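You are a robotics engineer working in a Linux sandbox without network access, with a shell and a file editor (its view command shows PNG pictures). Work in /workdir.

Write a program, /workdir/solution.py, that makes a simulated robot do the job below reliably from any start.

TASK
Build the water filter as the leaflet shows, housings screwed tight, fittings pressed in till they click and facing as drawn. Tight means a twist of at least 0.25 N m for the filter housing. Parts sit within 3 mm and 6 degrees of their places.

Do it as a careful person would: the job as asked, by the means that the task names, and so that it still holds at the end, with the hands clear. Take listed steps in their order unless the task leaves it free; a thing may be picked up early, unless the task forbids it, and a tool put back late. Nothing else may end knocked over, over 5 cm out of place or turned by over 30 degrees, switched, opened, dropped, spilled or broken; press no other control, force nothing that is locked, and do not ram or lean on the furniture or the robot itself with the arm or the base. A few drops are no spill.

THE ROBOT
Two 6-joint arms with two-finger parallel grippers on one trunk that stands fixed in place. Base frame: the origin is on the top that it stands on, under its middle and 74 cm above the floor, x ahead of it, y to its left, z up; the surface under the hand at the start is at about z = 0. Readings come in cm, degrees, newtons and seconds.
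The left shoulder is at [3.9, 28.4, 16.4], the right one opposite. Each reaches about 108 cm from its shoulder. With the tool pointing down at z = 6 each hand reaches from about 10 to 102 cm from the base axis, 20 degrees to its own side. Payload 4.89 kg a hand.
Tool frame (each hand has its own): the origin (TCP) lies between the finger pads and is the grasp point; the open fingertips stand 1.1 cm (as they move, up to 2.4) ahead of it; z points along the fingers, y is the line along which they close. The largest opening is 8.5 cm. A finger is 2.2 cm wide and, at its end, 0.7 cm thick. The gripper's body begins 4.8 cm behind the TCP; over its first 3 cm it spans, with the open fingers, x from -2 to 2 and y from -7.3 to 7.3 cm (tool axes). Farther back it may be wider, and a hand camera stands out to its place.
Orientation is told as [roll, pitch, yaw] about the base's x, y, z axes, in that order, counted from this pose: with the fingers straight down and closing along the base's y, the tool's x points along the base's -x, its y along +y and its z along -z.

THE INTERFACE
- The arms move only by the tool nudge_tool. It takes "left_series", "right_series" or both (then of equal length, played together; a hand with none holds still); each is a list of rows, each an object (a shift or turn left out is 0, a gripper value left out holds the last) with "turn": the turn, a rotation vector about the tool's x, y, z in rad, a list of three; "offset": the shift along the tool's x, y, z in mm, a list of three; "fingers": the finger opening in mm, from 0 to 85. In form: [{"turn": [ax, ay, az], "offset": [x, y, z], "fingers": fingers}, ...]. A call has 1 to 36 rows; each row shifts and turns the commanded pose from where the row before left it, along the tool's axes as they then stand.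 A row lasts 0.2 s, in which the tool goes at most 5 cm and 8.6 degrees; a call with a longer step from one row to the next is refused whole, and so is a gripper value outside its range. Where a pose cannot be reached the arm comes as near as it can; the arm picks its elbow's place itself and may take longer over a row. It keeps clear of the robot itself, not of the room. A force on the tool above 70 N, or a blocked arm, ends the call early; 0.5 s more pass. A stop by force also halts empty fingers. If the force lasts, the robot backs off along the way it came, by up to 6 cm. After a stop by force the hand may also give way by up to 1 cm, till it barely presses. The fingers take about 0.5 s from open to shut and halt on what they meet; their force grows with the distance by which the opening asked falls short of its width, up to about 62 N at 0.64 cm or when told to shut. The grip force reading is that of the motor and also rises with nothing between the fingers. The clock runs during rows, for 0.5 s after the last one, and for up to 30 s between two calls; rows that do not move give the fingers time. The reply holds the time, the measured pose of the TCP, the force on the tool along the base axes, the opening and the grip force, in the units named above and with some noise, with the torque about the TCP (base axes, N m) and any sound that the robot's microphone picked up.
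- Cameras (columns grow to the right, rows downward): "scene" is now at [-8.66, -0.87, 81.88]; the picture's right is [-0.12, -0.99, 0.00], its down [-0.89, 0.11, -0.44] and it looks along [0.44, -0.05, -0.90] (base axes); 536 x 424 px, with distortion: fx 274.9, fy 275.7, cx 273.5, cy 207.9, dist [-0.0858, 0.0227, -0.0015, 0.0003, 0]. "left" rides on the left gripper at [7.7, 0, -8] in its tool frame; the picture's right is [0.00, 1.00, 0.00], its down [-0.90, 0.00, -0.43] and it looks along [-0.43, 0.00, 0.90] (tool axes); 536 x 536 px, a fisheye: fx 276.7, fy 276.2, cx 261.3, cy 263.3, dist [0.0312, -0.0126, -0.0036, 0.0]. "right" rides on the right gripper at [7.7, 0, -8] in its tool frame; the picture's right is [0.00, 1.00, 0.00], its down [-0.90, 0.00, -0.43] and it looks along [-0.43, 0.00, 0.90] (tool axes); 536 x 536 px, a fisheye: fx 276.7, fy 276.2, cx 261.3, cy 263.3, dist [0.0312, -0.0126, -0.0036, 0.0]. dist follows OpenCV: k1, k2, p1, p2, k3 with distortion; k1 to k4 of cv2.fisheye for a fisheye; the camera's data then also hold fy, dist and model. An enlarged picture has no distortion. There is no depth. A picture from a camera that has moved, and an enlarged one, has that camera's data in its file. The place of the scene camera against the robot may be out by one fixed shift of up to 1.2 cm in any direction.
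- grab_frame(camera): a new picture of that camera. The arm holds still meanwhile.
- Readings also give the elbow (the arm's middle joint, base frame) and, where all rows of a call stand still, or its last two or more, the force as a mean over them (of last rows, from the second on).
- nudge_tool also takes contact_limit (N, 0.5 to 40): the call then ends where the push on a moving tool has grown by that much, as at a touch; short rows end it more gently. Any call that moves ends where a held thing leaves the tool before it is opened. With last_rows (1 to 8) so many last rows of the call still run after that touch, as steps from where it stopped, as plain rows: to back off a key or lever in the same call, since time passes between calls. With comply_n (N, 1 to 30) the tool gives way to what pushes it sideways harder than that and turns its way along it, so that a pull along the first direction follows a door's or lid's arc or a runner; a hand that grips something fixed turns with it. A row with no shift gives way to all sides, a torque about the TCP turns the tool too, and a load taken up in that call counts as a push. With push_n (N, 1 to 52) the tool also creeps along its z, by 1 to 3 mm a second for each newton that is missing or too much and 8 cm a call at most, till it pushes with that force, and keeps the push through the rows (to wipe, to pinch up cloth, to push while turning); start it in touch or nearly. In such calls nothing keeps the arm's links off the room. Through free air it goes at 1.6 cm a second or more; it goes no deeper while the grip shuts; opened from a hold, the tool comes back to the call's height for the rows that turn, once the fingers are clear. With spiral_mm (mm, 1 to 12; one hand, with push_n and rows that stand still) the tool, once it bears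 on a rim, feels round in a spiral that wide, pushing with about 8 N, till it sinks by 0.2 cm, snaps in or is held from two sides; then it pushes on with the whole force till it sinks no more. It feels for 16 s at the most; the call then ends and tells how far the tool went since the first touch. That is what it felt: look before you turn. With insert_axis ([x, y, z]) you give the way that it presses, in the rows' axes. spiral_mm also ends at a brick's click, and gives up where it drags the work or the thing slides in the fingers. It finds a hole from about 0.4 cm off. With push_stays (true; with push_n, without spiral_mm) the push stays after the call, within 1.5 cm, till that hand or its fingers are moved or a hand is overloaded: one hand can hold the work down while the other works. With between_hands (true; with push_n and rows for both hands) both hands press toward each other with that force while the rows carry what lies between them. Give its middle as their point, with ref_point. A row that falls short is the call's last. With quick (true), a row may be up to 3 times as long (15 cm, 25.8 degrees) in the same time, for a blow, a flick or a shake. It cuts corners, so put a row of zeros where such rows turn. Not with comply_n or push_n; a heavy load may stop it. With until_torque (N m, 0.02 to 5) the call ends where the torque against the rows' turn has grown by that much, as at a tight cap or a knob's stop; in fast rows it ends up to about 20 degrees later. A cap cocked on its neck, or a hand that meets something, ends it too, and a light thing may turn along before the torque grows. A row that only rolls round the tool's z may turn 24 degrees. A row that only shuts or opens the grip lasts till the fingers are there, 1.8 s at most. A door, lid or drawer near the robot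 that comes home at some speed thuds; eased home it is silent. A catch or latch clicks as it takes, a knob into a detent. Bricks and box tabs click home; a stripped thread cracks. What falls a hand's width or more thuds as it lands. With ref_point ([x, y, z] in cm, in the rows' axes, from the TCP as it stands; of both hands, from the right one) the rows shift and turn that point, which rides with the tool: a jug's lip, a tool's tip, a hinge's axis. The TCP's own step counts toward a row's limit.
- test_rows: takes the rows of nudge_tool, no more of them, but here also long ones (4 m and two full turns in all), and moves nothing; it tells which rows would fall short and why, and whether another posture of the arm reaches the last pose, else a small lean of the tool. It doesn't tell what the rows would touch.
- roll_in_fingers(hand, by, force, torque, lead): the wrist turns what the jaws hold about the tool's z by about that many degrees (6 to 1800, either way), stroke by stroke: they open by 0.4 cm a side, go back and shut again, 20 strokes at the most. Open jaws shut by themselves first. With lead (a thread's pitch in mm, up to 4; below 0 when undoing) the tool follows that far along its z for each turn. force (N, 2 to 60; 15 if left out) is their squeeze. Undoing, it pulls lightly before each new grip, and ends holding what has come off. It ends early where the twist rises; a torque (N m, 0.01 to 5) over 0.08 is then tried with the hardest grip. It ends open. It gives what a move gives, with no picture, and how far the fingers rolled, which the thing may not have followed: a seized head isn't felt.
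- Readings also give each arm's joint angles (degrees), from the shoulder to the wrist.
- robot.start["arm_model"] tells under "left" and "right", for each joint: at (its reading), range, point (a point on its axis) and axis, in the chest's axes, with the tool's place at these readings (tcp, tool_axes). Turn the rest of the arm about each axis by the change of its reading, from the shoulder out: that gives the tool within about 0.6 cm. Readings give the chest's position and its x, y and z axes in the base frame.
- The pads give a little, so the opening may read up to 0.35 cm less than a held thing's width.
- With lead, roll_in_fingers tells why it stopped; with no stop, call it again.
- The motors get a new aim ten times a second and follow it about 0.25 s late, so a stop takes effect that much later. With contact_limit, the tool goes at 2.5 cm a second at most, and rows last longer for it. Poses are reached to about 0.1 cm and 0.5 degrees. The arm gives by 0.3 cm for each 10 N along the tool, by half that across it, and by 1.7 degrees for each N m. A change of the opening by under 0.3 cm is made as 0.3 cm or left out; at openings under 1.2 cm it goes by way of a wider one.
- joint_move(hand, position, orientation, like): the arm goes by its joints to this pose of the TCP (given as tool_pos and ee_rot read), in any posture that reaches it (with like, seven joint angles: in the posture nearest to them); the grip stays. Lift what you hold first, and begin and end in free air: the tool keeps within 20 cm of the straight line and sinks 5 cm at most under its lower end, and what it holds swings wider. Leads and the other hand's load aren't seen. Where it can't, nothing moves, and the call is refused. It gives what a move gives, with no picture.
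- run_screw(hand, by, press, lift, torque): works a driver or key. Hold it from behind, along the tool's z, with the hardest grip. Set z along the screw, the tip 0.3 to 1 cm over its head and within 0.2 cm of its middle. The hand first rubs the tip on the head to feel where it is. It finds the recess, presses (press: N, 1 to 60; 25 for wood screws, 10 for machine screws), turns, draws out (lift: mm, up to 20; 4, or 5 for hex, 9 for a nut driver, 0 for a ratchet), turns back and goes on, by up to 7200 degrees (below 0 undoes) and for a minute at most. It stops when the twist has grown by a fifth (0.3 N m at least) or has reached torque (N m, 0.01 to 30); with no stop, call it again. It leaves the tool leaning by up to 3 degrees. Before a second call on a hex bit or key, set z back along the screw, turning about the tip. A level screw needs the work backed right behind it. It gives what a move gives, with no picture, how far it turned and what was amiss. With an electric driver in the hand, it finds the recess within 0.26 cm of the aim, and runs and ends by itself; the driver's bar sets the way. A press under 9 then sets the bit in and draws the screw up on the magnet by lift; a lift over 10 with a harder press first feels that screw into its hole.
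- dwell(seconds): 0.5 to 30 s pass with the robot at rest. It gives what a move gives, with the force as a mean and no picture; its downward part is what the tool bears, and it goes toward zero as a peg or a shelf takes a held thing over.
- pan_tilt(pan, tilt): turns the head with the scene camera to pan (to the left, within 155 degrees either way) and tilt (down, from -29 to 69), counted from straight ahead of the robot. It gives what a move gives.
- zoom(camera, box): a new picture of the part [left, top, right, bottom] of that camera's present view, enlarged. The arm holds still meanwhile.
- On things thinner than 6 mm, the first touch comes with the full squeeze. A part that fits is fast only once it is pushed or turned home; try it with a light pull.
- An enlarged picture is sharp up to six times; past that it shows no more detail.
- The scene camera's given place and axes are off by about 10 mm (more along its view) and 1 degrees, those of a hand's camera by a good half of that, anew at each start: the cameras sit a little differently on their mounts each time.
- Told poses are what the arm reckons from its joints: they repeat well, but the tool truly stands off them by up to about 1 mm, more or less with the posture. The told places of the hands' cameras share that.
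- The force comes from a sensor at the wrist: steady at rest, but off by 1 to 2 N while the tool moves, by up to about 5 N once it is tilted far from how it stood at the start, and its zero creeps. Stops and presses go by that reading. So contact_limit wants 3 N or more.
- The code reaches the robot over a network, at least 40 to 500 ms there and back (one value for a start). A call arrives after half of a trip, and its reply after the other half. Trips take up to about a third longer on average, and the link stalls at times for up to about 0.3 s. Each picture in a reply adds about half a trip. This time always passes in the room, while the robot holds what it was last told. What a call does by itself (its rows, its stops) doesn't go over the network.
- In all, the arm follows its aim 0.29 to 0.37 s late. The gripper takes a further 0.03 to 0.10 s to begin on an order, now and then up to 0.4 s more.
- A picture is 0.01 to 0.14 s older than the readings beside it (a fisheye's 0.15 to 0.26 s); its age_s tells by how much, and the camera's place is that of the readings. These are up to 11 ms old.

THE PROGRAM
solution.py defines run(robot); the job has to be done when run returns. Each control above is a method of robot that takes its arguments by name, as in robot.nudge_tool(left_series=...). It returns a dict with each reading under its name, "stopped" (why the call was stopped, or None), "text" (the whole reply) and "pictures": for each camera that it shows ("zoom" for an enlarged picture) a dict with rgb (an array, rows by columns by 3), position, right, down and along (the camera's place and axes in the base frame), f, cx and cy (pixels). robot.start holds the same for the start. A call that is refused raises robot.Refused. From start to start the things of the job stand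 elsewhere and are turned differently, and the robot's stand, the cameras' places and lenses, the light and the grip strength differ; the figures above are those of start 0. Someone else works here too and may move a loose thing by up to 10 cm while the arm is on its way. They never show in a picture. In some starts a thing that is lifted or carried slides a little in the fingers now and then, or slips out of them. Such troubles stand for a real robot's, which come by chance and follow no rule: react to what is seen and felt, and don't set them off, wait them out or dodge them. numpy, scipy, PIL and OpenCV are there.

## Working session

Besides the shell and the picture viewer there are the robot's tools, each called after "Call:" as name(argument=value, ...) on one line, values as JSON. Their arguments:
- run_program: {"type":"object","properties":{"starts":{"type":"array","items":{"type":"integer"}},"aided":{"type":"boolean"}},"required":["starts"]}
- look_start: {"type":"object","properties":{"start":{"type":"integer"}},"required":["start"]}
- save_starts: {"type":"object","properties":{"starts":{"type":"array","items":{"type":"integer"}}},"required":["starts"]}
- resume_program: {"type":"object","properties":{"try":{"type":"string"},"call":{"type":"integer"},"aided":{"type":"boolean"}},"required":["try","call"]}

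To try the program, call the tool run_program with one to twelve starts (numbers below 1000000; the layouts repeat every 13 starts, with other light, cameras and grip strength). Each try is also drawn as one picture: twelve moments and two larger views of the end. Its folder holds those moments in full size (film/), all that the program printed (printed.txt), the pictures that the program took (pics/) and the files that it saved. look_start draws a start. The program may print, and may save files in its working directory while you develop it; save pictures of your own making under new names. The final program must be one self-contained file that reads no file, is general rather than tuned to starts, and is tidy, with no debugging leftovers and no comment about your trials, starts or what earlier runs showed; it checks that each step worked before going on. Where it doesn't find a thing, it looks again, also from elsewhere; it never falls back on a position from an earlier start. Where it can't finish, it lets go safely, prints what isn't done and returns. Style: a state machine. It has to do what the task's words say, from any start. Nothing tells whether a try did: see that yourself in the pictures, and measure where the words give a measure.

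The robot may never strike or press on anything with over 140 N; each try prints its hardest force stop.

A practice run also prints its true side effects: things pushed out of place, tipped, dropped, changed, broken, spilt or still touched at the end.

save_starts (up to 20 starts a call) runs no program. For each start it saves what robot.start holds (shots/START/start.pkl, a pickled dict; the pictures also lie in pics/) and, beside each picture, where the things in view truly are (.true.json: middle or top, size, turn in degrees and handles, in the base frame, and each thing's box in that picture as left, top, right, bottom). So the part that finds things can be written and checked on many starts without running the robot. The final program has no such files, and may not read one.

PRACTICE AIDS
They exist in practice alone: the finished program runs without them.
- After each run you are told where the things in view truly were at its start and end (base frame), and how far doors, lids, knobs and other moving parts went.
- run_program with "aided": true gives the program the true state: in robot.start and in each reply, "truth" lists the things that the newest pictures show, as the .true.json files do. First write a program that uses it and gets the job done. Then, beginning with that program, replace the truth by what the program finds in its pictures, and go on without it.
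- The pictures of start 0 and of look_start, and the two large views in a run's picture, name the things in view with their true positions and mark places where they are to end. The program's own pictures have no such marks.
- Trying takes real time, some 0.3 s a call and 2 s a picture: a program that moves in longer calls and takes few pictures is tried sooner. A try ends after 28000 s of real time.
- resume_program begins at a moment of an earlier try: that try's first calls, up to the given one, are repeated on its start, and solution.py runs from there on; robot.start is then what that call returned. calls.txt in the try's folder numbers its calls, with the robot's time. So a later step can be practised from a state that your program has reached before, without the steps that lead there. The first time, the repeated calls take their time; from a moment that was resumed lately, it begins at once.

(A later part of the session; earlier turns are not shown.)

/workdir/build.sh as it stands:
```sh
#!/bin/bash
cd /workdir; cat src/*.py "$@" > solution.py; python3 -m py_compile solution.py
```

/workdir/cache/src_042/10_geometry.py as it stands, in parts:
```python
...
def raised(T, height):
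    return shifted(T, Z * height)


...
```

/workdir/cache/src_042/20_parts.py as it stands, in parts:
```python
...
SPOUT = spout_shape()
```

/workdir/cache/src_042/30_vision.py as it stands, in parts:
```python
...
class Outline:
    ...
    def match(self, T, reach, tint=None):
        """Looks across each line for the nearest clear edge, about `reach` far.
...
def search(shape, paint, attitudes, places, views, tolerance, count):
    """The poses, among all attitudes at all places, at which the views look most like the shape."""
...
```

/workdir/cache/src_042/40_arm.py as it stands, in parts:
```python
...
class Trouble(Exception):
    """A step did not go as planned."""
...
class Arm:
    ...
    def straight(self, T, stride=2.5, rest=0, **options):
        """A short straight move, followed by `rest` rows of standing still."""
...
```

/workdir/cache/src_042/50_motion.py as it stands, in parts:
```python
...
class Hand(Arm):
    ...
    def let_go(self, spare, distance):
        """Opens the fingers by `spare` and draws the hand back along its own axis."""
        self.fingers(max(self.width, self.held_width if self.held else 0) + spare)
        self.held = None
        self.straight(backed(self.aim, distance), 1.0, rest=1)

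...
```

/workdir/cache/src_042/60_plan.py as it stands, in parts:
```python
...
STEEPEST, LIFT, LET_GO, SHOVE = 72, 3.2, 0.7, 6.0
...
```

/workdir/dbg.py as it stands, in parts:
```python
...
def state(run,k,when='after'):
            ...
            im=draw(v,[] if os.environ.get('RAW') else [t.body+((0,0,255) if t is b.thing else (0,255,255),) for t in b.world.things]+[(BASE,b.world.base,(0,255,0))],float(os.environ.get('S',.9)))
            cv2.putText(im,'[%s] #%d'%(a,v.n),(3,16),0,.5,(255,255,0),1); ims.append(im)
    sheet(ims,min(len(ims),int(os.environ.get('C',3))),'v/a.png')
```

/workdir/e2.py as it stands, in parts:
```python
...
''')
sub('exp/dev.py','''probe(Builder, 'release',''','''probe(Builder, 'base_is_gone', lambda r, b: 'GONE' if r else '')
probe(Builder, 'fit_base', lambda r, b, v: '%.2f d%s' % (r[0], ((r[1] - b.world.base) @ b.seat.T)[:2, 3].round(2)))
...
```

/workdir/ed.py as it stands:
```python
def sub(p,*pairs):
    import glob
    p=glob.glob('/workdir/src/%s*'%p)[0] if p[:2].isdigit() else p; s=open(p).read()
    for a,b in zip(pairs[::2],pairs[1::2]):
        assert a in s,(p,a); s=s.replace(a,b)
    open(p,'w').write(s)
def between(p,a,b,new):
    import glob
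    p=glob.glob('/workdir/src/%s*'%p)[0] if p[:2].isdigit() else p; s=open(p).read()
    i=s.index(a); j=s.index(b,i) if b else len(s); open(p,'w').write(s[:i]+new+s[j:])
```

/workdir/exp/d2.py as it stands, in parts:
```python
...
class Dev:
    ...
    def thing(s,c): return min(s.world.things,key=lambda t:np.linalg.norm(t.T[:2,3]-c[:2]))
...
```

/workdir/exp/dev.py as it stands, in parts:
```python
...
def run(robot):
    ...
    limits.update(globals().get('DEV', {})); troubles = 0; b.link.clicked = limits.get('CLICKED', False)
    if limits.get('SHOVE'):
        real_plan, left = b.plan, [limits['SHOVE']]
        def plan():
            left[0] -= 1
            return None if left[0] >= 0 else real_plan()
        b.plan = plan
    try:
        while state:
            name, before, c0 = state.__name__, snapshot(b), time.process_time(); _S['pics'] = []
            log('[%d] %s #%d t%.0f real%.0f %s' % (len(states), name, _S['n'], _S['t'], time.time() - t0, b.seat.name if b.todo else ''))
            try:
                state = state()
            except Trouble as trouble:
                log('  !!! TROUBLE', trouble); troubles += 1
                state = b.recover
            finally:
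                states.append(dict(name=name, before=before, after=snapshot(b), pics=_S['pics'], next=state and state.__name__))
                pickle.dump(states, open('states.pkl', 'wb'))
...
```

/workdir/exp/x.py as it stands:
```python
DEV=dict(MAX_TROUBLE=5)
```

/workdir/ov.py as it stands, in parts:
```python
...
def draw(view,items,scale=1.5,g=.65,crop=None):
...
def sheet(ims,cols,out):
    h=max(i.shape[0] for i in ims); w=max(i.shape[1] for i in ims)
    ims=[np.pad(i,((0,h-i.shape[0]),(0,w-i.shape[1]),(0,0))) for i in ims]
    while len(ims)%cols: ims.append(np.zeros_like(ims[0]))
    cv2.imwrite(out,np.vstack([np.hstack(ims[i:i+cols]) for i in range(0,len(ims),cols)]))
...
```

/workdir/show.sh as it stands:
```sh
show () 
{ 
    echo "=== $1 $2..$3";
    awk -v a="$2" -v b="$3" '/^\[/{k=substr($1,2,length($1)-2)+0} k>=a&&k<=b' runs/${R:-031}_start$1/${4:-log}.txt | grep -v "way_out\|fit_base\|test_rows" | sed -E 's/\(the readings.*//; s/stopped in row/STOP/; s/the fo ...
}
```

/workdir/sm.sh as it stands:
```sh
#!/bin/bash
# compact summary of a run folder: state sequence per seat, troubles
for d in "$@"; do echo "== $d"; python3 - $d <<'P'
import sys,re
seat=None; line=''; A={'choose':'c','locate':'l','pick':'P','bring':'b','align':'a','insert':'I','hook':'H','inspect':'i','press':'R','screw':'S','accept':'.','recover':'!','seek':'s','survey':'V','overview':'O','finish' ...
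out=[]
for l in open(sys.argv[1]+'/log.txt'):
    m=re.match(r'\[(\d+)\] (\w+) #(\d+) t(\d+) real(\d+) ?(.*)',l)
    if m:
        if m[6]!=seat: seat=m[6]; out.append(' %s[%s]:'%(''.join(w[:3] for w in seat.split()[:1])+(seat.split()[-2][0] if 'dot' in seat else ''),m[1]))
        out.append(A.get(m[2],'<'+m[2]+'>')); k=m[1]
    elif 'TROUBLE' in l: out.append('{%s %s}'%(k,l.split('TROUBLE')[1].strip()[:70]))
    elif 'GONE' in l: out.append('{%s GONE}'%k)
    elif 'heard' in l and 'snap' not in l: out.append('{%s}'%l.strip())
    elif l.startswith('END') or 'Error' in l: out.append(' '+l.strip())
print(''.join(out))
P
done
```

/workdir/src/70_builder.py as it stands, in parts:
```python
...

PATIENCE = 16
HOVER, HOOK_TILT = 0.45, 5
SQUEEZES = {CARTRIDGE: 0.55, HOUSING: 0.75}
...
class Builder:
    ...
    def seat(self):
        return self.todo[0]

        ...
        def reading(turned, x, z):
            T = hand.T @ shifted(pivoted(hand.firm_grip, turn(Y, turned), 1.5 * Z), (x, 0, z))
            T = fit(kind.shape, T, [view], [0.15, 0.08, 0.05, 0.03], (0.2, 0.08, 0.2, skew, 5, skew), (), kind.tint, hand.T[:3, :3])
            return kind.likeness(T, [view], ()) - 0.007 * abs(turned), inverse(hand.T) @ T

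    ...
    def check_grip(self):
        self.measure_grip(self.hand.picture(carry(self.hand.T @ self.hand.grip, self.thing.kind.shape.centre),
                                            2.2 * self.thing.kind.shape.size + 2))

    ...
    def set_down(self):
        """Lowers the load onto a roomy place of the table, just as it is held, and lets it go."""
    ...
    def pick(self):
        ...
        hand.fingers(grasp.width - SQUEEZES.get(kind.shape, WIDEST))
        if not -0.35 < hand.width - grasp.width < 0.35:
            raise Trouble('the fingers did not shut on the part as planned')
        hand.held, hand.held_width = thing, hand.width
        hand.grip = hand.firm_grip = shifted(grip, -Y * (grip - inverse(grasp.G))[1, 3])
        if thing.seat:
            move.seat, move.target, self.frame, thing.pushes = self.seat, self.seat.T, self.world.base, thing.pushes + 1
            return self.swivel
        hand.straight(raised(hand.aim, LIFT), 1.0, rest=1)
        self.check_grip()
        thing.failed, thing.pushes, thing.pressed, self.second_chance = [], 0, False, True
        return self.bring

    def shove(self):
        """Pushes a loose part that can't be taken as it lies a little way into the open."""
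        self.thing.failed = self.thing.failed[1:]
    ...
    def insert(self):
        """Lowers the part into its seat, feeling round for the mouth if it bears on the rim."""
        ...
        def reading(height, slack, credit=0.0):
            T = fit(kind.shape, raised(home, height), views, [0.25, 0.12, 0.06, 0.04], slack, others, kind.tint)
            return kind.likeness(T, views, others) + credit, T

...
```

```bash
cd /workdir; export R=045; source show.sh; show 119 0 40 detail 180 | grep -v zoom
```

```text
=== 119 0..40
[0] pick #978 t0 real1 spout
      first_move spout n40 4.75 right w1.00 gcost0.83 lean32 open2.6 -> holder lean60 
   #979 nudge r n1  f26.0 -> [45.4, -11.36, 35.29] [28.3, -6.9, 4.8] w2.55 g0 F[-1.0, 0.4, -1.1] M[0.04, -0.16, -0.09]  
   #981 nudge r n7  f -> [44.83, -5.44, 13.67] [13.8, 26.9, -38.4] w2.55 g0 F[-0.9, 0.0, 0.3] M[-0.02, -0.18, -0.07]  
   #982 nudge r n4 {'contact_limit': 12} f -> [44.84, -3.81, 8.27] [2.8, 31.7, -54.7] w2.58 g0 F[0.9, -0.8, 2.0] M[0.09, -0.11, -0.06] STOP 3 (right hand): contact
  !!! TROUBLE the move ended early: STOP 3 (right hand): contact
[1] recover #982 t1491 real8 spout
   #983 nudge r n3  f -> [44.78, -3.87, 8.27] [2.3, 31.6, -55.0] w2.58 g1 F[1.0, 0.2, 2.6] M[0.05, -0.13, -0.05]  
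   #984 nudge r n1  f32.800000000000004 -> [44.71, -3.93, 8.22] [1.8, 31.9, -55.3] w3.26 g0 F[-0.6, -0.7, 1.1] M[0.01, -0.14, -0.06]  
   #985 nudge r n5  f -> [45.84, -5.71, 11.53] [1.8, 31.9, -55.3] w3.26 g0 F[-0.8, -0.1, -0.3] M[0.01, -0.12, -0.07]  
[2] sight #985 t1495 real18 spout
   #987 nudge r n5  f -> [44.78, -12.31, 21.39] [0.2, 11.8, -45.4] w3.26 g0 F[0.1, -0.3, 0.0] M[0.04, -0.01, -0.02]  
   #990 nudge r n5  f -> [41.94, -7.44, 22.2] [-4.5, -5.4, -45.4] w3.26 g0 F[0.5, -0.8, 0.1] M[0.09, 0.06, -0.01]  
      follow_base False 0.02 [27.9  -1.31  0.  ] t0.0 y-36 | true [34.5, 8.1] y-30.0 
   #993 nudge r n6  f -> [32.17, -5.41, 36.62] [-0.2, 11.9, -45.1] w3.26 g0 F[0.3, -0.4, 0.1] M[0.06, 0.0, -0.01]  
   #996 nudge r n8  f -> [21.32, 13.04, 33.59] [-8.3, -20.9, -45.2] w3.26 g0 F[0.7, -0.3, 0.5] M[0.04, 0.08, -0.02]  
      follow_base True 0.73 [34.35  7.8   0.  ] t0.0 y-30 | true [34.5, 8.1] y-30.0 
[3] seek #997 t1503 real29 spout
[4] choose #997 t1503 real29 spout
[5] locate #997 t1503 real29 spout
   #999 nudge r n10  f -> [46.64, -7.05, 23.39] [0.0, 12.0, -89.9] w3.26 g0 F[-0.2, 0.0, -0.6] M[0.01, -0.05, -0.01]  
   #1002 nudge r n16  f -> [53.36, -11.52, 20.47] [-31.9, -0.1, -141.9] w3.26 g0 F[-0.5, -0.3, 0.2] M[0.01, -0.11, -0.04]  
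   #1005 nudge r n30  f -> [37.64, -4.97, 22.0] [22.8, -13.1, -43.1] w3.26 g0 F[-0.6, 0.5, -1.1] M[-0.02, -0.16, -0.07]  
      detect ['spout'] any=(False,)
          spout 0.55 [45.85  1.33  3.2 ] t0.0 y-21  
      detect ['spout'] any=(True,)
          spout 0.55 [48.49  1.47  3.2 ] t0.0 y-168  (5.3s)
[6] pick #1006 t1519 real49 spout
      first_move spout n2 1.04 left w1.00 gcost0.00 lean0 open2.6 -> spout lean0 
   #1008 nudge r n14  f -> [48.05, -35.9, 46.05] [0.1, -0.2, 0.2] w3.26 g0 F[0.1, -0.7, -0.3] M[0.08, 0.0, -0.02]  
   #1009 nudge l n1  f26.0 -> [48.03, 35.97, 46.01] [0.1, 0.0, -0.3] w2.55 g0 F[-1.1, -0.3, -0.5] M[0.05, -0.17, -0.03]  
   #1011 nudge l n13  f -> [46.35, 1.12, 22.84] [0.1, 0.1, -20.6] w2.55 g0 F[-0.8, 0.0, -0.6] M[0.0, -0.11, -0.02]  
      fit in pick moved [-0.04  0.07 -0.  ] [-0.   0.  -0.1] agree 0.42 vis 0.83 0.42 
   #1013 nudge l n2  f -> [46.35, 1.22, 22.86] [0.1, 0.1, -20.6] w2.55 g0 F[-0.8, -0.2, -0.8] M[0.03, -0.12, -0.02]  
   #1014 nudge l n11 {'contact_limit': 6} f -> [46.37, 1.2, 17.56] [0.1, 0.1, -20.6] w2.55 g0 F[-0.4, -0.6, -0.3] M[0.09, -0.06, -0.02]  
   #1015 nudge l n1  f0.0 -> [46.33, 1.23, 17.24] [1.0, 0.3, -20.7] w0.99 g63 F[-2.8, 0.0, -3.4] M[0.59, -0.21, -0.06]  
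   #1016 nudge l n5  f -> [46.28, 1.22, 20.71] [-0.2, -0.4, -21.1] w0.99 g63 F[-2.6, 0.6, -15.3] M[-0.02, -0.33, -0.13]  
      measure_grip 0.68 d[-3.34  0.04 -0.5 ] r[  0.1 -13.    0.4] w0.99 at [48.97  0.17  6.83] t13.4 y-21  
[7] bring #1017 t1541 real74 spout
      first_move spout n2 1.37 left w1.00 gcost0.00 lean0 open1.0 -> spout lean13 
   #1019 nudge l n5  f -> [48.07, 1.96, 29.5] [0.1, 13.4, -29.7] w0.95 g63 F[-1.3, -0.7, -16.7] M[0.27, -0.08, -0.08]  
      measure_grip 0.53 d[-3.52  0.06 -0.49] r[  0.1 -13.9   0.4] w0.95 at [47.82  2.2  15.28] t0.5 y-30  
      base_is_gone GONE 
   #1023 nudge l n5  f -> [38.47, 3.72, 36.52] [0.2, 12.2, -45.1] w0.99 g62 F[-0.3, -0.3, -20.2] M[0.3, -0.05, -0.06]  
   #1030 nudge l n14  f -> [39.92, 21.73, 36.46] [-7.9, -21.0, -45.4] w0.00 g50 F[-1.1, 0.3, 0.4] M[-0.02, -0.17, 0.07] STOP 8 (left hand): the held thing left the tool; the comman
      heard thud #1030
  !!! TROUBLE the move ended early: STOP 8 (left hand): the held thing left the tool; the commanded pose is now the measured one
[8] recover #1030 t1550 real120 spout
   #1031 nudge l n3  f -> [39.92, 21.73, 36.45] [-7.9, -21.0, -45.4] w0.00 g50 F[-0.6, 0.6, 0.3] M[-0.07, -0.1, 0.03]  
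   #1032 nudge l n1  f16.9 -> [39.92, 21.73, 36.45] [-7.9, -21.0, -45.4] w1.67 g0 F[-1.0, 0.3, 0.3] M[-0.03, -0.16, 0.05]  
   #1033 nudge l n5  f -> [39.29, 23.11, 40.16] [-7.9, -21.0, -45.4] w1.67 g0 F[-1.3, 0.2, 0.1] M[-0.02, -0.19, 0.06]  
[9] sight #1033 t1554 real123 spout
   #1035 nudge l n19  f -> [43.6, -1.74, 21.28] [0.1, 11.9, -134.9] w1.67 g0 F[-0.6, -1.1, -0.7] M[0.16, -0.09, -0.01]  
   #1038 nudge l n5  f -> [46.41, 3.04, 22.19] [4.3, -5.2, -134.6] w1.67 g0 F[-0.9, -0.5, -0.3] M[0.08, -0.15, 0.0]  
      follow_base False 0.19 [34.35  7.8   0.  ] t0.0 y-30 | true [41.0, 13.0] y-71.0 
   #1041 nudge l n7  f -> [30.22, 3.8, 36.6] [-0.1, 11.9, -134.6] w1.67 g0 F[-0.1, -1.1, -1.3] M[0.18, -0.03, -0.01]  
   #1044 nudge l n8  f -> [48.76, 14.41, 33.45] [-8.1, -21.1, -135.5] w1.67 g0 F[-0.6, 0.1, -0.8] M[-0.02, -0.06, 0.01]  
      follow_base True 0.66 [40.89 13.06  0.  ] t0.0 y-72 | true [41.0, 13.0] y-71.0 
[10] seek #1045 t1565 real136 spout
   #1047 nudge l n7  f -> [38.99, 13.51, 36.57] [0.2, 11.8, -134.7] w1.67 g0 F[0.0, -0.8, -0.3] M[0.13, -0.02, -0.01]  
   #1050 nudge l n7  f -> [56.59, 23.62, 33.87] [-8.5, -20.6, -135.6] w1.67 g0 F[-0.1, -0.3, -1.2] M[0.03, 0.03, -0.03]  
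   #1053 nudge l n11  f -> [47.36, 0.6, 32.48] [-28.4, -7.7, 175.9] w1.67 g0 F[0.0, -1.6, -1.1] M[0.29, 0.04, -0.07]  
      detect ['spout'] any=(False,)
          spout 0.78 [47.57 -0.22  3.2 ] t0.0 y-72  (4.8s)
      detect [] any=(True,) 
[11] seek #1054 t1574 real150 spout
[12] choose #1054 t1574 real150 spout
[13] locate #1054 t1574 real150 spout
   #1056 nudge l n29  f -> [47.91, 36.09, 45.89] [-0.3, -0.3, 0.1] w1.67 g0 F[-0.8, -0.2, -0.6] M[0.03, -0.13, -0.02]  
   #1058 nudge r n10  f -> [54.33, -2.69, 34.02] [-0.2, 11.7, 0.0] w3.26 g0 F[0.9, -0.8, 0.6] M[0.09, 0.08, -0.02]  
   #1061 nudge r n7  f -> [42.63, 3.74, 33.17] [-15.9, -17.7, -1.0] w3.26 g0 F[0.9, -0.6, -0.4] M[0.06, 0.1, -0.03]  
      detect ['spout'] any=(False,)
          spout 0.70 [47.52 -0.24  3.2 ] t0.0 y-71  
[14] pick #1062 t1591 real163 spout
      first_move spout n2 1.11 right w1.00 gcost0.00 lean0 open2.6 -> spout lean0 
   #1063 nudge r n1  f26.0 -> [42.64, 3.74, 33.17] [-15.8, -17.6, -1.0] w2.58 g0 F[0.9, -0.5, -0.3] M[0.07, 0.09, -0.03]  
   #1065 nudge r n13  f -> [47.76, -0.77, 22.88] [0.3, -0.1, -70.8] w2.58 g0 F[0.0, -0.3, 0.1] M[0.03, -0.02, 0.0]  
      fit in pick moved [ 0.07  0.04 -0.  ] [ 0.1 -0.1 -0.2] agree 0.75 vis 0.94 0.75 
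   #1067 nudge r n11 {'contact_limit': 6} f -> [47.78, -0.75, 17.59] [0.2, -0.1, -70.8] w2.58 g0 F[1.0, -0.1, 0.1] M[0.0, 0.13, 0.0]  
   #1068 nudge r n1  f0.0 -> [47.76, -0.76, 17.6] [0.3, -0.1, -70.8] w0.99 g62 F[-0.4, -1.0, 0.3] M[0.1, 0.06, 0.0]  
   #1069 nudge r n5  f -> [47.72, -0.78, 20.79] [0.6, -1.0, -70.9] w0.99 g62 F[0.0, 1.4, -14.4] M[-0.41, -0.37, -0.07]  
      measure_grip 0.75 d[ 0.14 -0.02 -0.05] r[0.  0.9 0. ] w0.99 at [47.7  -0.32  6.43] t0.6 y-71  
[15] bring #1070 t1603 real179 spout
      first_move spout n2 1.00 right w1.00 gcost0.00 lean1 open1.0 -> spout lean1 
   #1072 nudge r n5  f -> [47.59, -0.42, 29.57] [0.0, -0.7, -71.5] w0.99 g62 F[-0.1, -1.1, -14.4] M[-0.33, -0.54, 0.04]  
      measure_grip 0.48 d[ 0.22 -0.01 -0.04] r[0. 1. 0.] w0.99 at [47.39  0.14 15.21] t0.3 y-72  
      base_is_gone GONE 
   #1076 nudge r n7  f -> [45.18, 8.91, 36.66] [0.2, 12.4, -45.3] w0.99 g62 F[0.0, -0.9, -18.8] M[-0.06, -0.46, 0.01]  
   #1079 nudge r n7  f -> [26.28, 19.97, 36.96] [9.3, -19.9, -44.6] w0.99 g63 F[-1.1, 6.9, 47.7] M[-0.11, -0.17, -0.01]  
      follow_base False 0.27 [52.85  3.68  0.  ] t0.0 y-27 | true [33.4, 14.4] y-61.0 
  !!! TROUBLE the base is not in sight
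[16] recover #1080 t1610 real217 spout
   #1081 nudge r n3  f -> [26.28, 19.99, 36.95] [9.4, -19.8, -44.4] w0.99 g62 F[-1.2, 6.7, 47.0] M[-0.02, -0.2, 0.13]  
   #1082 nudge r n7 {'contact_limit': 15} f -> [26.52, 19.72, 37.1] [7.5, -19.0, -44.0] w0.99 g63 F[1.9, -0.1, -11.7] M[0.31, 0.35, 0.06]  
      measure_grip 0.48 d[ 0.27 -0.02 -0.06] r[0.  1.3 0. ] w0.99 at [30.57 18.38 23.39] t19.1 y-44  
[17] bring #1083 t1615 real236 spout
      first_move spout n398 None 
   #1085 nudge r n16  f -> [66.33, -1.24, 32.56] [0.5, -2.4, -27.3] w0.51 g59 F[-29.3, 5.6, 21.3] M[0.15, -0.08, 0.09]  
  !!! TROUBLE the part has slipped out
[18] recover #1086 t1620 real259 spout
   #1087 nudge r n3  f -> [66.35, -1.25, 32.53] [0.5, -2.5, -27.3] w0.51 g59 F[-28.8, 5.6, 20.2] M[0.11, -0.12, 0.07]  
   #1088 nudge r n1  f16.9 -> [66.27, -1.2, 32.56] [0.4, -2.8, -27.1] w1.67 g0 F[0.8, -0.6, 0.3] M[0.08, 0.09, 0.01]  
   #1089 nudge r n5  f -> [66.89, -1.5, 34.74] [-0.1, -3.0, -27.6] w1.67 g0 F[0.6, -0.4, -0.4] M[0.07, 0.06, -0.01]  
[19] inspect #1089 t1625 real277 spout
   #1092 nudge r n33  f -> [66.19, -9.83, 33.61] [8.3, -20.9, 45.4] w1.67 g0 F[-0.5, 0.1, -0.6] M[0.02, -0.11, -0.02]  
      follow_base False 0.46 [52.85  3.68  0.  ] t0.0 y-27 | true [43.5, 2.8] y-32.0 
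   #1095 nudge r n11  f -> [52.73, 9.68, 36.6] [-0.1, 11.8, 89.9] w1.67 g0 F[0.7, -1.3, 0.4] M[0.17, 0.07, -0.01]  
   #1098 nudge r n10  f -> [56.85, -13.18, 32.88] [23.0, -13.5, 47.2] w1.67 g0 F[-0.3, 0.0, 0.0] M[-0.01, -0.07, -0.02]  
      follow_base True 0.80 [43.36  2.72  0.  ] t0.0 y-31 | true [43.5, 2.8] y-32.0 
      seen 0.70 [56.37 -2.93 18.17] t1.3 y-31 off [-0.24  0.08 14.77] yawerr 0.1 
[20] inspect #1099 t1639 real291 spout
   #1102 nudge r n36  f -> [58.02, 5.6, 32.61] [18.5, 15.7, 141.1] w1.67 g0 F[1.2, -0.7, 0.4] M[0.08, 0.13, -0.05]  
      follow_base True 0.75 [43.45  2.75  0.  ] t0.0 y-32 | true [43.5, 2.8] y-32.0 
      seen 0.82 [56.67 -2.99  3.29] t0.1 y-32 off [ 0.09  0.25 -0.12] yawerr 0.8 
[21] pick #1103 t1649 real298 spout
      first_move spout n2 1.26 right w1.00 gcost0.00 lean0 open2.6 -> spout lean0 
   #1104 nudge r n1  f26.0 -> [58.01, 5.6, 32.61] [18.5, 15.7, 141.0] w2.58 g0 F[1.0, -0.6, 0.6] M[0.07, 0.09, -0.04]  
   #1106 nudge r n33  f -> [57.25, -3.3, 22.93] [0.2, 0.3, -31.5] w2.58 g0 F[0.5, -0.6, 0.3] M[0.07, 0.06, 0.01]  
      fit in pick moved [-0.07  0.13 -0.  ] [-0.1  0.   0.5] agree 0.80 vis 0.97 0.80 
   #1108 nudge r n2  f -> [57.05, -3.19, 22.93] [0.2, 0.3, -31.4] w2.58 g0 F[0.3, -0.3, -0.1] M[0.03, 0.03, 0.01]  
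   #1109 nudge r n11 {'contact_limit': 6} f -> [57.06, -3.2, 17.67] [0.2, 0.3, -31.4] w2.58 g0 F[0.5, -0.1, 0.1] M[0.0, 0.05, 0.01]  
   #1110 nudge r n1  f0.0 -> [57.07, -3.18, 17.68] [0.2, 0.3, -31.4] w0.99 g63 F[1.2, 0.9, 0.5] M[-0.01, 0.06, 0.0]  
[22] swivel #1110 t1663 real312 spout
   #1111 nudge r n12 {'until_torque': 0.3} f -> [57.07, -3.18, 17.68] [0.0, 0.2, -32.2] w0.99 g63 F[0.2, -0.7, 0.4] M[-0.02, 0.02, 0.25]  
      swivel turned -1.3 
[23] push #1111 t1668 real329 spout
   #1112 nudge r n22 {'contact_limit': 25} f -> [57.07, -3.18, 17.67] [0.0, 0.2, -32.3] w0.99 g63 F[-0.1, -0.8, 1.5] M[0.05, 0.03, 0.03] STOP 7 (right hand): contact
   #1113 nudge r n22 {'contact_limit': 40} f -> [57.07, -3.18, 17.67] [0.0, 0.2, -32.3] w0.99 g63 F[-0.2, -1.2, 2.3] M[0.06, 0.05, -0.01] STOP 11 (right hand): contact
   #1114 nudge r n1  f -> [57.07, -3.18, 17.67] [0.0, 0.2, -32.3] w0.99 g62 F[0.1, -1.0, 0.8] M[0.04, 0.03, -0.01]  
  !!! TROUBLE the part has gone down beside its seat
[24] recover #1114 t1673 real352 spout
   #1115 nudge r n3  f -> [57.07, -3.18, 17.67] [-0.1, 0.2, -32.3] w0.99 g62 F[0.4, -0.9, 0.8] M[-0.01, 0.11, -0.02]  
[25] release #1115 t1674 real357 spout
   #1116 nudge r n1  f16.9 -> [57.08, -3.17, 17.67] [0.0, 0.2, -32.8] w1.67 g0 F[0.5, -0.3, 0.6] M[0.03, 0.06, 0.01]  
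   #1117 nudge r n7  f -> [57.04, -3.17, 22.96] [0.0, 0.2, -32.8] w1.67 g0 F[0.3, -0.6, -0.5] M[0.06, 0.03, -0.01]  
      release at [56.6  -2.91  3.4 ] t0.4 y-32 height 0.00 
[26] inspect #1117 t1678 real361 spout
   #1120 nudge r n16  f -> [62.22, -16.45, 31.57] [-10.1, 27.2, -94.2] w1.67 g0 F[-0.3, -0.3, -0.6] M[0.08, -0.05, -0.05]  
      follow_base True 0.81 [43.6   2.83  0.  ] t0.0 y-32 | true [43.5, 2.8] y-32.0 
      seen 0.76 [56.67 -2.89  3.14] t0.5 y-32 off [-0.08  0.24 -0.26] yawerr 0.4 
[27] pick #1121 t1682 real365 spout
      first_move spout n3 1.18 right w1.00 gcost0.00 lean0 open2.6 -> spout lean0 
   #1122 nudge r n1  f26.0 -> [62.22, -16.45, 31.56] [-10.1, 27.2, -94.2] w2.55 g0 F[-0.2, 0.0, -0.2] M[0.02, -0.04, -0.03]  
   #1124 nudge r n36  f -> [58.0, -5.5, 26.73] [-0.4, -5.0, 109.3] w2.55 g0 F[0.2, -0.4, 0.1] M[0.06, 0.0, 0.01]  
   #1125 nudge r n11  f -> [57.07, -3.3, 22.79] [-0.3, -0.2, 148.2] w2.55 g0 F[0.5, -0.6, 0.1] M[0.07, 0.05, 0.01]  
      fit in pick moved [0.03 0.03 0.  ] [0.  0.  0.3] agree 0.84 vis 0.97 0.84 
   #1127 nudge r n2  f -> [57.19, -3.3, 22.78] [-0.3, -0.2, 148.2] w2.55 g0 F[0.0, -0.5, 0.5] M[0.06, -0.03, 0.0]  
   #1128 nudge r n11 {'contact_limit': 6} f -> [57.26, -3.31, 17.55] [-0.3, -0.2, 148.2] w2.55 g0 F[0.3, -0.7, 0.1] M[0.08, 0.02, 0.01]  
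   #1129 nudge r n2  f -> [57.18, -3.31, 17.57] [-0.3, -0.2, 148.2] w2.55 g0 F[1.0, -0.2, 0.2] M[0.02, 0.11, 0.01]  
   #1130 nudge r n1  f0.0 -> [57.2, -3.29, 17.58] [-0.2, -0.2, 148.2] w0.99 g62 F[1.7, 1.2, 0.8] M[-0.07, 0.1, 0.03]  
[28] swivel #1130 t1700 real381 spout
      swivel turned -0.7 
[29] push #1130 t1700 real381 spout
   #1131 nudge r n22 {'contact_limit': 25} f -> [57.2, -3.29, 17.58] [-0.2, -0.2, 148.2] w0.99 g62 F[0.8, 0.2, 1.3] M[-0.07, 0.09, 0.03] STOP 8 (right hand): contact
   #1132 nudge r n22 {'contact_limit': 40} f -> [57.2, -3.29, 17.58] [-0.2, -0.2, 148.2] w0.99 g63 F[0.7, -0.4, 1.4] M[-0.03, 0.11, 0.03] STOP 12 (right hand): contact
   #1133 nudge r n1  f -> [57.2, -3.29, 17.58] [-0.2, -0.2, 148.2] w0.99 g62 F[0.6, -0.1, 0.8] M[-0.09, 0.13, 0.04]  
[30] release #1133 t1706 real406 spout
   #1134 nudge r n1  f16.9 -> [57.09, -3.28, 17.59] [-0.2, -0.2, 148.2] w1.67 g0 F[0.9, -0.2, -0.1] M[0.02, 0.1, 0.0]  
   #1135 nudge r n7  f -> [57.14, -3.33, 23.09] [-0.2, -0.2, 148.2] w1.67 g0 F[0.4, 0.0, 0.2] M[0.0, 0.04, -0.02]  
      release at [56.68 -2.91  3.4 ] t0.4 y-32 height 0.00 
[31] inspect #1135 t1710 real409 spout
   #1138 nudge r n11  f -> [47.09, 5.53, 28.93] [33.0, 24.8, -166.0] w1.67 g0 F[0.4, -0.2, -0.7] M[-0.03, -0.01, -0.05]  
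      follow_base True 0.74 [43.52  2.78  0.  ] t0.0 y-31 | true [43.5, 2.8] y-32.0 
      seen 0.78 [56.67 -2.84  3.3 ] t1.9 y-32 off [-0.1  0.1 -0.1] yawerr -0.3 
[32] pick #1139 t1713 real413 spout
      first_move spout n29 2.58 right w1.00 gcost0.00 lean2 open2.6 -> spout lean0 
   #1140 nudge r n1  f26.0 -> [47.09, 5.53, 28.93] [33.0, 24.8, -166.0] w2.55 g0 F[0.7, -0.3, -0.6] M[-0.01, 0.01, -0.04]  
   #1142 nudge r n11  f -> [57.53, -3.7, 22.93] [-0.5, -1.7, 148.2] w2.55 g0 F[0.7, -0.3, 0.0] M[0.03, 0.07, 0.01]  
      fit in pick moved [-0.07  0.02  0.  ] [-0.  -0.   0.3] agree 0.80 vis 0.96 0.80 
   #1144 nudge r n2  f -> [57.55, -3.6, 22.91] [-0.5, -1.7, 148.2] w2.55 g0 F[0.4, -0.3, 0.1] M[0.04, 0.03, 0.0]  
   #1145 nudge r n11 {'contact_limit': 6} f -> [57.5, -3.45, 17.66] [-0.5, -1.7, 148.2] w2.55 g0 F[0.7, -0.8, 0.3] M[0.12, 0.08, 0.0]  
   #1146 nudge r n2  f -> [57.38, -3.44, 17.65] [-0.5, -1.7, 148.2] w2.55 g0 F[0.3, -0.6, 0.5] M[0.08, 0.01, 0.0]  
   #1147 nudge r n1  f0.0 -> [57.4, -3.41, 17.65] [-0.3, -1.7, 148.3] w0.99 g63 F[2.1, 1.7, 0.5] M[-0.05, 0.11, 0.03]  
[33] swivel #1147 t1724 real424 spout
      swivel turned -0.1 
[34] push #1147 t1724 real424 spout
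   #1148 nudge r n23 {'contact_limit': 25} f -> [57.41, -3.41, 17.65] [-0.2, -1.7, 148.3] w0.99 g63 F[0.7, 0.1, 1.6] M[0.01, 0.08, 0.01] STOP 8 (right hand): contact
   #1149 nudge r n22 {'contact_limit': 40} f -> [57.41, -3.41, 17.65] [-0.2, -1.7, 148.3] w0.99 g62 F[0.3, -0.2, 2.3] M[0.04, 0.08, 0.03] STOP 11 (right hand): contact
   #1150 nudge r n1  f -> [57.41, -3.41, 17.65] [-0.2, -1.7, 148.3] w0.99 g63 F[0.2, -0.3, 0.6] M[0.03, 0.08, 0.03]  
[35] release #1150 t1730 real446 spout
   #1151 nudge r n1  f16.9 -> [57.41, -3.41, 17.65] [-0.2, -1.7, 148.3] w1.67 g0 F[0.6, -0.6, 0.4] M[0.07, 0.06, 0.01]  
   #1152 nudge r n7  f -> [57.49, -3.55, 22.96] [-0.2, -1.7, 148.3] w1.67 g0 F[0.5, -0.7, -0.3] M[0.08, 0.07, 0.0]  
      release at [56.6  -2.85  3.4 ] t1.8 y-31 height 0.00 
[36] inspect #1152 t1733 real449 spout
   #1155 nudge r n11  f -> [47.08, 5.67, 28.94] [33.3, 25.1, -166.1] w1.67 g0 F[1.1, -0.2, -0.9] M[-0.04, 0.03, -0.1]  
      follow_base True 0.72 [43.53  2.8   0.  ] t0.0 y-31 | true [43.5, 2.8] y-32.0 
      seen 0.78 [56.63 -2.86  3.34] t2.5 y-31 off [-0.16  0.04 -0.06] yawerr 0.1 
[37] pick #1156 t1736 real454 spout
      first_move spout n29 2.71 right w1.00 gcost0.00 lean2 open2.6 -> spout lean0 
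   #1157 nudge r n1  f26.0 -> [47.09, 5.77, 28.96] [33.3, 25.1, -166.1] w2.55 g0 F[0.7, 0.2, -0.9] M[-0.07, -0.01, -0.09]  
   #1159 nudge r n36  f -> [57.15, -3.31, 23.15] [0.1, 0.6, -19.9] w2.55 g0 F[0.6, 0.3, 0.4] M[-0.05, 0.08, 0.01]  
   #1160 nudge r n4  f -> [57.68, -3.75, 22.85] [0.3, 2.5, -31.3] w2.55 g0 F[0.0, -0.2, 0.3] M[0.02, -0.03, -0.01]  
      fit in pick moved [-0.04  0.02  0.  ] [-0.2  0.1 -0.2] agree 0.73 vis 0.95 0.73 
   #1162 nudge r n2  f -> [57.66, -3.67, 22.93] [0.3, 2.5, -31.3] w2.55 g0 F[0.3, -0.1, 0.2] M[-0.01, 0.01, 0.0]  
   #1163 nudge r n11 {'contact_limit': 6} f -> [57.51, -3.5, 17.68] [0.3, 2.5, -31.3] w2.55 g0 F[0.4, -0.4, 0.2] M[0.04, 0.03, 0.01]  
   #1164 nudge r n1  f0.0 -> [57.52, -3.49, 17.69] [0.3, 2.5, -31.3] w0.99 g62 F[0.6, 0.6, 0.5] M[0.02, 0.01, 0.0]  
[38] swivel #1164 t1752 real468 spout
      swivel turned 0.1 
[39] push #1164 t1752 real468 spout
   #1165 nudge r n23 {'contact_limit': 25} f -> [57.53, -3.48, 17.69] [0.3, 2.5, -31.3] w0.99 g63 F[-0.1, -0.2, 1.7] M[0.01, 0.02, 0.02] STOP 8 (right hand): contact
   #1166 nudge r n23 {'contact_limit': 40} f -> [57.53, -3.48, 17.69] [0.3, 2.5, -31.2] w0.99 g62 F[-0.2, -0.5, 1.5] M[0.01, 0.02, 0.0] STOP 11 (right hand): contact
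   #1167 nudge r n1  f -> [57.53, -3.48, 17.69] [0.3, 2.5, -31.3] w0.99 g63 F[-0.4, -0.7, 1.0] M[0.02, 0.02, 0.02]  
[40] release #1167 t1758 real491 spout
   #1168 nudge r n1  f16.9 -> [57.53, -3.48, 17.68] [0.3, 2.5, -31.3] w1.67 g0 F[0.3, -0.3, 0.6] M[0.03, 0.01, 0.01]  
   #1169 nudge r n7  f -> [57.66, -3.68, 22.87] [0.3, 2.5, -31.3] w1.67 g0 F[0.2, 0.0, 0.1] M[-0.01, 0.02, -0.01]  
      release at [56.61 -2.83  3.4 ] t2.4 y-31 height 0.00 
```

```bash
cd /workdir; cat > /tmp/f.py <<'E'
import glob,re,numpy as np
F=[]
for f in sorted(glob.glob('/workdir/runs/0[34]*_start*/detail.txt')):
    if '/045_' in f: continue
    st=None;last=None
    for l in open(f):
        m=re.match(r'\[(\d+)\] (\w+) ',l)
        if m: st=m[2];k=m[1]; seat=l.split('real')[1]
        if 'nudge' in l: last=l
        if st=='pick' and 'measure_grip' in l and last:
            F.append((eval(re.search(r'F(\[.*?\])',last)[1])[2],f.split('/')[3],k,seat.strip()))
F.sort(); print(len(F)); print(*F[:10],sep='\n'); print(F[-3:])
E
python3 /tmp/f.py
```

```text
937
(-11.6, '042_start109', '38', '780 gasket at the green dot')
(-5.7, '042_start116', '123', '1443 housing at the black dot')
(-5.6, '033_start83', '115', '1603 housing at the black dot')
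(-5.2, '030_start53', '95', '894 housing at the white dot')
(-4.8, '030_start57', '129', '1645 gauge')
(-4.4, '030_start57', '230', '2547 spout')
(-4.3, '030_start62', '117', '1192 housing at the black dot')
(-4.2, '030_start57', '153', '1809 elbow')
(-4.1, '033_start83', '126', '1794 housing at the green dot')
(-3.5, '030_start53', '112', '1104 housing at the black dot')
[(2.5, '042_start112', '51', '798 black cartridge at the black dot'), (2.6, '030_start57', '109', '1209 housing at the black dot'), (3.2, '033_start83', '137', '2008 gauge')]
```

```bash
cd /workdir; cat > /tmp/e.py <<'E'
import sys; sys.path.insert(0,'/workdir')
from ed import *
sub('70', '''        hand.straight(raised(hand.aim, LIFT), 1.0, rest=1)
        self.check_grip()
''', '''        hand.straight(raised(hand.aim, LIFT), 1.0, rest=1)
        if -hand.reading('force')[2] > HEAVIEST:
            hand.straight(raised(hand.aim, -LIFT), 1.0)
            hand.let_go(LET_GO, grasp.approach)
            raise Trouble('the part is stuck fast')
        self.check_grip()
''', "PATIENCE = 16\n", "PATIENCE, HEAVIEST = 16, 9\n")
sub('exp/dev.py', '''    try:
        while state:
''', '''    if limits.get('DROP'):
        real_bring, drops = b.bring, [limits['DROP']]
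        def bring():
            drops[0] -= 1
            if drops[0] < 0: return real_bring()
            b.set_down(); return b.sight
        b.bring = bring
    try:
        while state:
''')
E
python3 /tmp/e.py; echo "DEV=dict(MAX_TROUBLE=6,DROP=1)" > exp/x.py; ./build.sh exp/dev.py exp/x.py; echo "/workdir/runs/042_start119 190" > resume.txt
```

```text
(no output)
```

Call:
resume_program(try="042_start119", call=912, aided=true)

```text
start 119: the program ran to its end; ended at 1695 s after 165 calls; force stops 0; side effects: none; picture: runs/046_start119/film.png
truly, at the start (base frame, cm): water filter base middle [28.1, -1.3, 2.5], turned -36.0 degrees; red gasket middle [30.5, 35.8, 2.1], turned -91.0 degrees; white filter cartridge middle [49.0, 25.2, 5.3], turned -39.0 degrees; blue cartridge plug middle [43.2, 36.6, 2.2], turned -176.0 degrees; red gasket middle [30.4, 28.0, 2.1], turned -91.0 degrees; black filter cartridge middle [41.7, 17.8, 5.3], turned -170.0 degrees; blue cartridge plug middle [42.7, 25.3, 2.2], turned 14.0 degrees; red gasket middle [30.2, 20.2, 2.1], turned -91.0 degrees; green filter cartridge middle [36.6, 45.3, 1.6], turned -3.0 degrees; blue cartridge plug middle [48.5, 36.4, 2.2], turned -60.0 degrees; spout collar middle [29.2, -43.0, 2.3], turned -90.0 degrees; filter housing middle [47.1, -24.6, 3.7], turned -111.0 degrees; filter housing middle [46.7, -36.3, 3.7], turned 126.0 degrees; filter housing middle [49.2, -44.7, 3.7], turned 6.0 degrees; inlet elbow middle [29.2, -28.4, 3.5], turned -90.0 degrees; pressure gauge middle [30.3, -37.1, 1.9], turned 82.0 degrees
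truly, at the end (base frame, cm): water filter base middle [27.9, -1.3, 2.5], turned -36.0 degrees; red gasket middle [21.2, 3.6, 3.4], turned -99.0 degrees; white filter cartridge middle [21.1, 3.7, 7.5], turned -47.0 degrees; blue cartridge plug middle [21.2, 3.7, 12.1], turned -174.0 degrees; red gasket middle [28.0, -1.4, 3.4], turned -96.0 degrees; black filter cartridge middle [28.0, -1.3, 7.5], turned 176.0 degrees; blue cartridge plug middle [28.0, -1.3, 12.1], turned 6.0 degrees; red gasket middle [34.8, -6.4, 3.4], turned -98.0 degrees; green filter cartridge middle [34.8, -6.4, 7.5], turned -21.0 degrees; blue cartridge plug middle [34.8, -6.4, 12.1], turned -61.0 degrees; spout collar middle [40.6, -8.2, 3.7], turned 7.0 degrees; filter housing middle [34.8, -6.4, 8.7], turned 2.0 degrees; filter housing middle [27.9, -1.3, 8.7], turned 29.0 degrees; filter housing middle [21.1, 3.7, 8.7], turned 5.0 degrees; inlet elbow middle [14.2, 5.8, 5.5], turned -36.0 degrees; pressure gauge middle [17.9, 9.1, 6.4], turned -36.0 degrees
The filter is built.
END todo 0 troubles 2 real 449
```

```bash
cd /workdir; ./sm.sh runs/046_start119; export R=046; source show.sh; show 119 0 60 log 150 | grep -v "^\[.*\(choose\|recover\)"
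```

```text
== runs/046_start119
 spo[0]:PbsclssclPbaIrclP{17 the hand met something on its way to the part}!sclP{23 the hand met something on its way to the part}!sclPb<touch>aIuri. [38]:F END todo 0 troubles 2 t1695 real449
=== 119 0..60
[0] pick #913 t0 real1 spout
      first_move spout n2 1.09 right w1.00 gcost0.00 lean0 open2.6 -> spout lean0 
      fit in pick moved [-0.03  0.08 -0.  ] [0.  0.1 0.6] agree 0.75 vis 0.85 0.75 
      measure_grip 0.74 d[-0.22 -0.01  0.06] r[ 0.2 -1.4 -0.6] w0.99 at [ 36.47 -28.6    4.16] t1.1 y-90  
[1] bring #923 t1408 real13 spout
[2] sight #929 t1422 real27 spout
      follow_base True 0.80 [27.86 -1.39  0.  ] t0.0 y-36 | true [28.0, -1.3] y-36.0 
[3] seek #935 t1427 real32 spout
[5] locate #935 t1427 real32 spout
      detect ['spout'] any=(False,) 
      detect ['spout'] any=(True,) (3.8s)
[6] seek #943 t1436 real45 spout
      detect ['spout'] any=(False,) (5.3s)
      detect ['spout'] any=(True,)
          spout 0.62 [43.17  6.98  0.75] t78.3 y167  (94.4s)
[7] seek #952 t1449 real155 spout
[9] locate #952 t1449 real155 spout
      detect ['spout'] any=(False,)
          spout 0.60 [43.3   6.83  0.58] t76.7 y164  
      detect ['spout'] any=(True,)
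          spout 0.60 [43.3   6.83  0.58] t76.7 y164  (5.2s)
[10] pick #963 t1490 real191 spout
      first_move spout n26 4.32 right w1.00 gcost0.57 lean50 open2.6 -> holder lean45 
      fit in pick moved [-0.08  0.08  0.  ] [ 0.1 -0.  -0. ] agree 0.53 vis 0.98 0.53 
      measure_grip 0.58 d[-0.09  0.01 -0.08] r[ 0.1 -0.3 -0.1] w0.99 at [43.29  6.94  3.89] t77.1 y164  
[11] bring #974 t1514 real213 spout
      first_move spout n4 2.87 right w1.00 gcost0.00 lean50 open1.0 -> holder lean45 
      measure_grip 0.40 d[-0.13  0.02 -0.11] r[ 0.1 -0.5 -0.1] w0.99 at [ 36.65 -28.73   5.75] t0.4 y0  
[12] align #979 t1531 real229 spout
      measure_grip 0.43 d[-0.15  0.01 -0.11] r[ 0.1 -0.3 -0.1] w0.99 at [ 36.56 -28.7    4.61] t0.2 y0  
      refit moved [-0.06 -0.03 -0.  ] score 0.63 vis 0.45 
      measure_grip 0.46 d[-0.14  0.01 -0.11] r[ 0.1 -0.4 -0.1] w0.99 at [ 36.45 -28.7    3.47] t0.3 y0  
      refit moved [-0.03 -0.   -0.02] score 0.63 vis 0.49 
[13] insert #987 t1539 real240 spout
[14] release #989 t1552 real255 spout
      release at [ 36.7  -28.4    1.37] t0.7 y0 height -0.03 
[16] locate #991 t1555 real258 spout
      detect ['spout'] any=(False,)
          spout 0.53 [ 37.08 -28.01   1.11] t0.0 y-63  
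      detect ['spout'] any=(True,)
          spout 0.53 [ 37.08 -28.     1.14] t0.0 y-63  (3.5s)
[17] pick #997 t1564 real271 spout
      first_move spout n2 1.07 right w1.00 gcost0.00 lean0 open2.6 -> spout lean0 
      fit in pick moved [-0.06 -0.07  0.  ] [ 0.  -0.   0.2] agree 0.42 vis 0.98 0.42 
  !!! TROUBLE the hand met something on its way to the part
[19] sight #1006 t1580 real281 spout
      follow_base True 0.76 [27.9  -1.37  0.  ] t0.0 y-36 | true [28.0, -1.3] y-36.0 
[20] seek #1012 t1584 real286 spout
[22] locate #1012 t1584 real286 spout
      detect ['spout'] any=(False,)
          spout 0.51 [ 36.36 -28.78   0.89] t0.0 y-80  
      detect ['spout'] any=(True,)
          spout 0.52 [ 36.32 -28.71   1.  ] t0.0 y-80  (3.4s)
[23] pick #1018 t1589 real296 spout
      first_move spout n3 1.24 right w1.00 gcost0.00 lean0 open2.6 -> spout lean0 
      fit in pick moved [ 0.07 -0.06 -0.  ] [ 0.  -0.2 -0.8] agree 0.43 vis 0.94 0.43 
  !!! TROUBLE the hand met something on its way to the part
[25] sight #1027 t1608 real311 spout
      follow_base True 0.84 [27.94 -1.41  0.  ] t0.0 y-36 | true [28.0, -1.3] y-36.0 
[26] seek #1033 t1612 real316 spout
[28] locate #1033 t1612 real316 spout
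      detect ['spout'] any=(False,)
          spout 0.57 [ 37.33 -29.51   1.13] t0.0 y-169  
      detect ['spout'] any=(True,)
          spout 0.56 [ 36.23 -28.77   1.  ] t0.0 y-65  (3.6s)
[29] pick #1039 t1617 real325 spout
      first_move spout n2 1.17 right w1.00 gcost0.00 lean0 open2.6 -> spout lean0 
      fit in pick moved [-0.09  0.05  0.  ] [ 0.1  0.  -0.1] agree 0.44 vis 0.97 0.44 
      measure_grip 0.68 d[ 0.13 -0.   -0.03] r[-0.1  0.7  0.3] w0.99 at [ 37.31 -29.41   4.31] t0.4 y-169  
[30] bring #1049 t1641 real345 spout
      first_move spout n2 1.11 right w1.00 gcost0.00 lean0 open1.0 -> spout lean1 
      measure_grip 0.61 d[ 0.03 -0.02  0.01] r[-0.1 -0.   0.3] w0.99 at [40.73 -8.3  15.16] t1.0 y-37  
[31] touch #1053 t1647 real354 spout
      measure_grip 0.63 d[-0.24  0.01 -0.21] r[-0.1 -1.7  0.3] w0.99 at [41.36 -7.73  5.75] t1.5 y-36  
      touch slid [ 0.11 -0.   -0.28] 
[32] align #1058 t1662 real373 spout
      measure_grip 0.59 d[-0.05 -0.01 -0.24] r[-0.1 -0.6  0.3] w0.99 at [40.51 -8.17  5.18] t1.0 y-36  
      refit moved [0.01 0.   0.  ] score 0.71 vis 0.09 
[33] insert #1066 t1671 real383 spout
      heard snap #1068
[34] push #1068 t1685 real435 spout
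[35] release #1069 t1686 real439 spout
      release at [40.13 -7.93  3.4 ] t0.6 y-36 height 0.00 
[36] inspect #1071 t1690 real443 spout
      follow_base True 0.80 [27.97 -1.34  0.  ] t0.0 y-36 | true [27.9, -1.3] y-36.0 
      seen 0.84 [40.64 -8.24  3.4 ] t0.0 y-35 off [-0.03 -0.04 -0.  ] yawerr 1.0 
[37] accept #1075 t1692 real447 spout
[38] finish #1075 t1692 real447 
END todo 0 troubles 2 t1695 real449
```

```bash
cd /workdir; cat > t62.py <<'E'
from dbg import *
ims=[]
run='046_start119'
for k,i in ((9,0),(9,1),(9,2),(11,0),(16,0),(16,1),(22,0),(22,1)):
    b,V=state(run,k); v=V[i]
    im=draw(v,[(SPOUT,b.thing.T,(0,0,255))],0.9); cv2.putText(im,'[%s] #%d'%(k,v.n),(3,16),0,.5,(255,0,0),1); ims.append(im)
sheet(ims,4,'v/a.png')
E
python3 t62.py; sed -n 135,190p src/35_finding.py
```

```text
    shape, T = body
    points = carry(T, np.vstack([shape.skin()[:, :3], shape.core()]))
    depth = -points[:, 2]
    for other, place in bodies:
        depth = np.maximum(depth, -other.distance(carry(inverse(place), points), not len(other.boxes)))
    return np.clip((depth - 0.12) / 0.12, 0, 1).mean()


def resting_places(kind, world, views, centre, span):
    """Points near the centre, on the table, the boards and the base, over which the views show the part's paint."""
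    shape, table = kind.shape, grid(centre[:2] - span, centre[:2] + span, 1.2 * kind.tolerance)
    on_board = (BOARD_TOP, RAIL_TOP) if shape.extent[2] < 0.6 else (BOARD_TOP + 0.1,)
    bare, places = np.ones(len(table), bool), []
    for T, half, heights in [(T, (12, 12), on_board) for T in world.boards.values()] + [(world.base, (17, 4.8), [SLAB_TOP])]:
        outside = (np.abs(carry(inverse(T), table)[:, :2]) - half).max(axis=1)
        bare &= outside > -0.4 * shape.size
        places += [table[outside < 0.5] + Z * height for height in heights]
    places = np.vstack(places + [table[bare]])
    radius = shape.bore.min() + 0.2 if shape.bore.min() > 1 else 0.4 * shape.extent.min()
    heights = np.unique(np.round([carry(A, shape.centre)[2] for A in kind.attitudes()]))
    offsets = np.vstack([ring(z * Z, Z, radius)[::2] for z in heights])
    seen = sum(view.inside(view.project(places)).astype(int) for view in views)
    paint = sum(view.paint_plane(kind.paint).ravel()[view.indices(places, offsets)].max(axis=1) > 60 for view in views)
    return places[(seen >= 2) & (paint >= 2)]


def detect(wanted, world, zones, any_way=False, instead_of=None):
    """Looks for the wanted parts {kind: how many} in the zones (views, centre, span), and returns those found.

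    instead_of is a known thing that is being looked for anew."""
    known, offers, found = world.bodies(instead_of) + world.room, [], []
    for (views, centre, span), (kind, count) in itertools.product(zones, wanted.items()):
        places = resting_places(kind, world, views, centre, span)
        seeds = [instead_of.T] if instead_of else []
        if len(places):
            seeds += search(kind.shape, kind.paint, kind.attitudes(any_way), places, views, kind.tolerance, 6 + 6 * count)
        offers += [(kind.refine(T, views, known), views) for T in seeds if clash((kind.shape, T), known) < 0.5]
    while offers:
        best, views = max(offers, key=lambda offer: offer[0].score)
        thing = best.kind.best_reading(best, views, known)
        if thing.score < FOUND:
            break
        found.append(thing)
        known.append(thing.body)
        offers = [(other, views) for other, views in offers if other is not best and other.score > FOUND - 0.15
                  and sum(t.kind is other.kind for t in found) < wanted[other.kind]
                  and np.linalg.norm(other.centre - thing.centre) > 1.5]
        for other, views in offers:
            if np.linalg.norm(other.centre - thing.centre) < 15:
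                other.score = other.kind.score(other.T, views, known)
    return found
```

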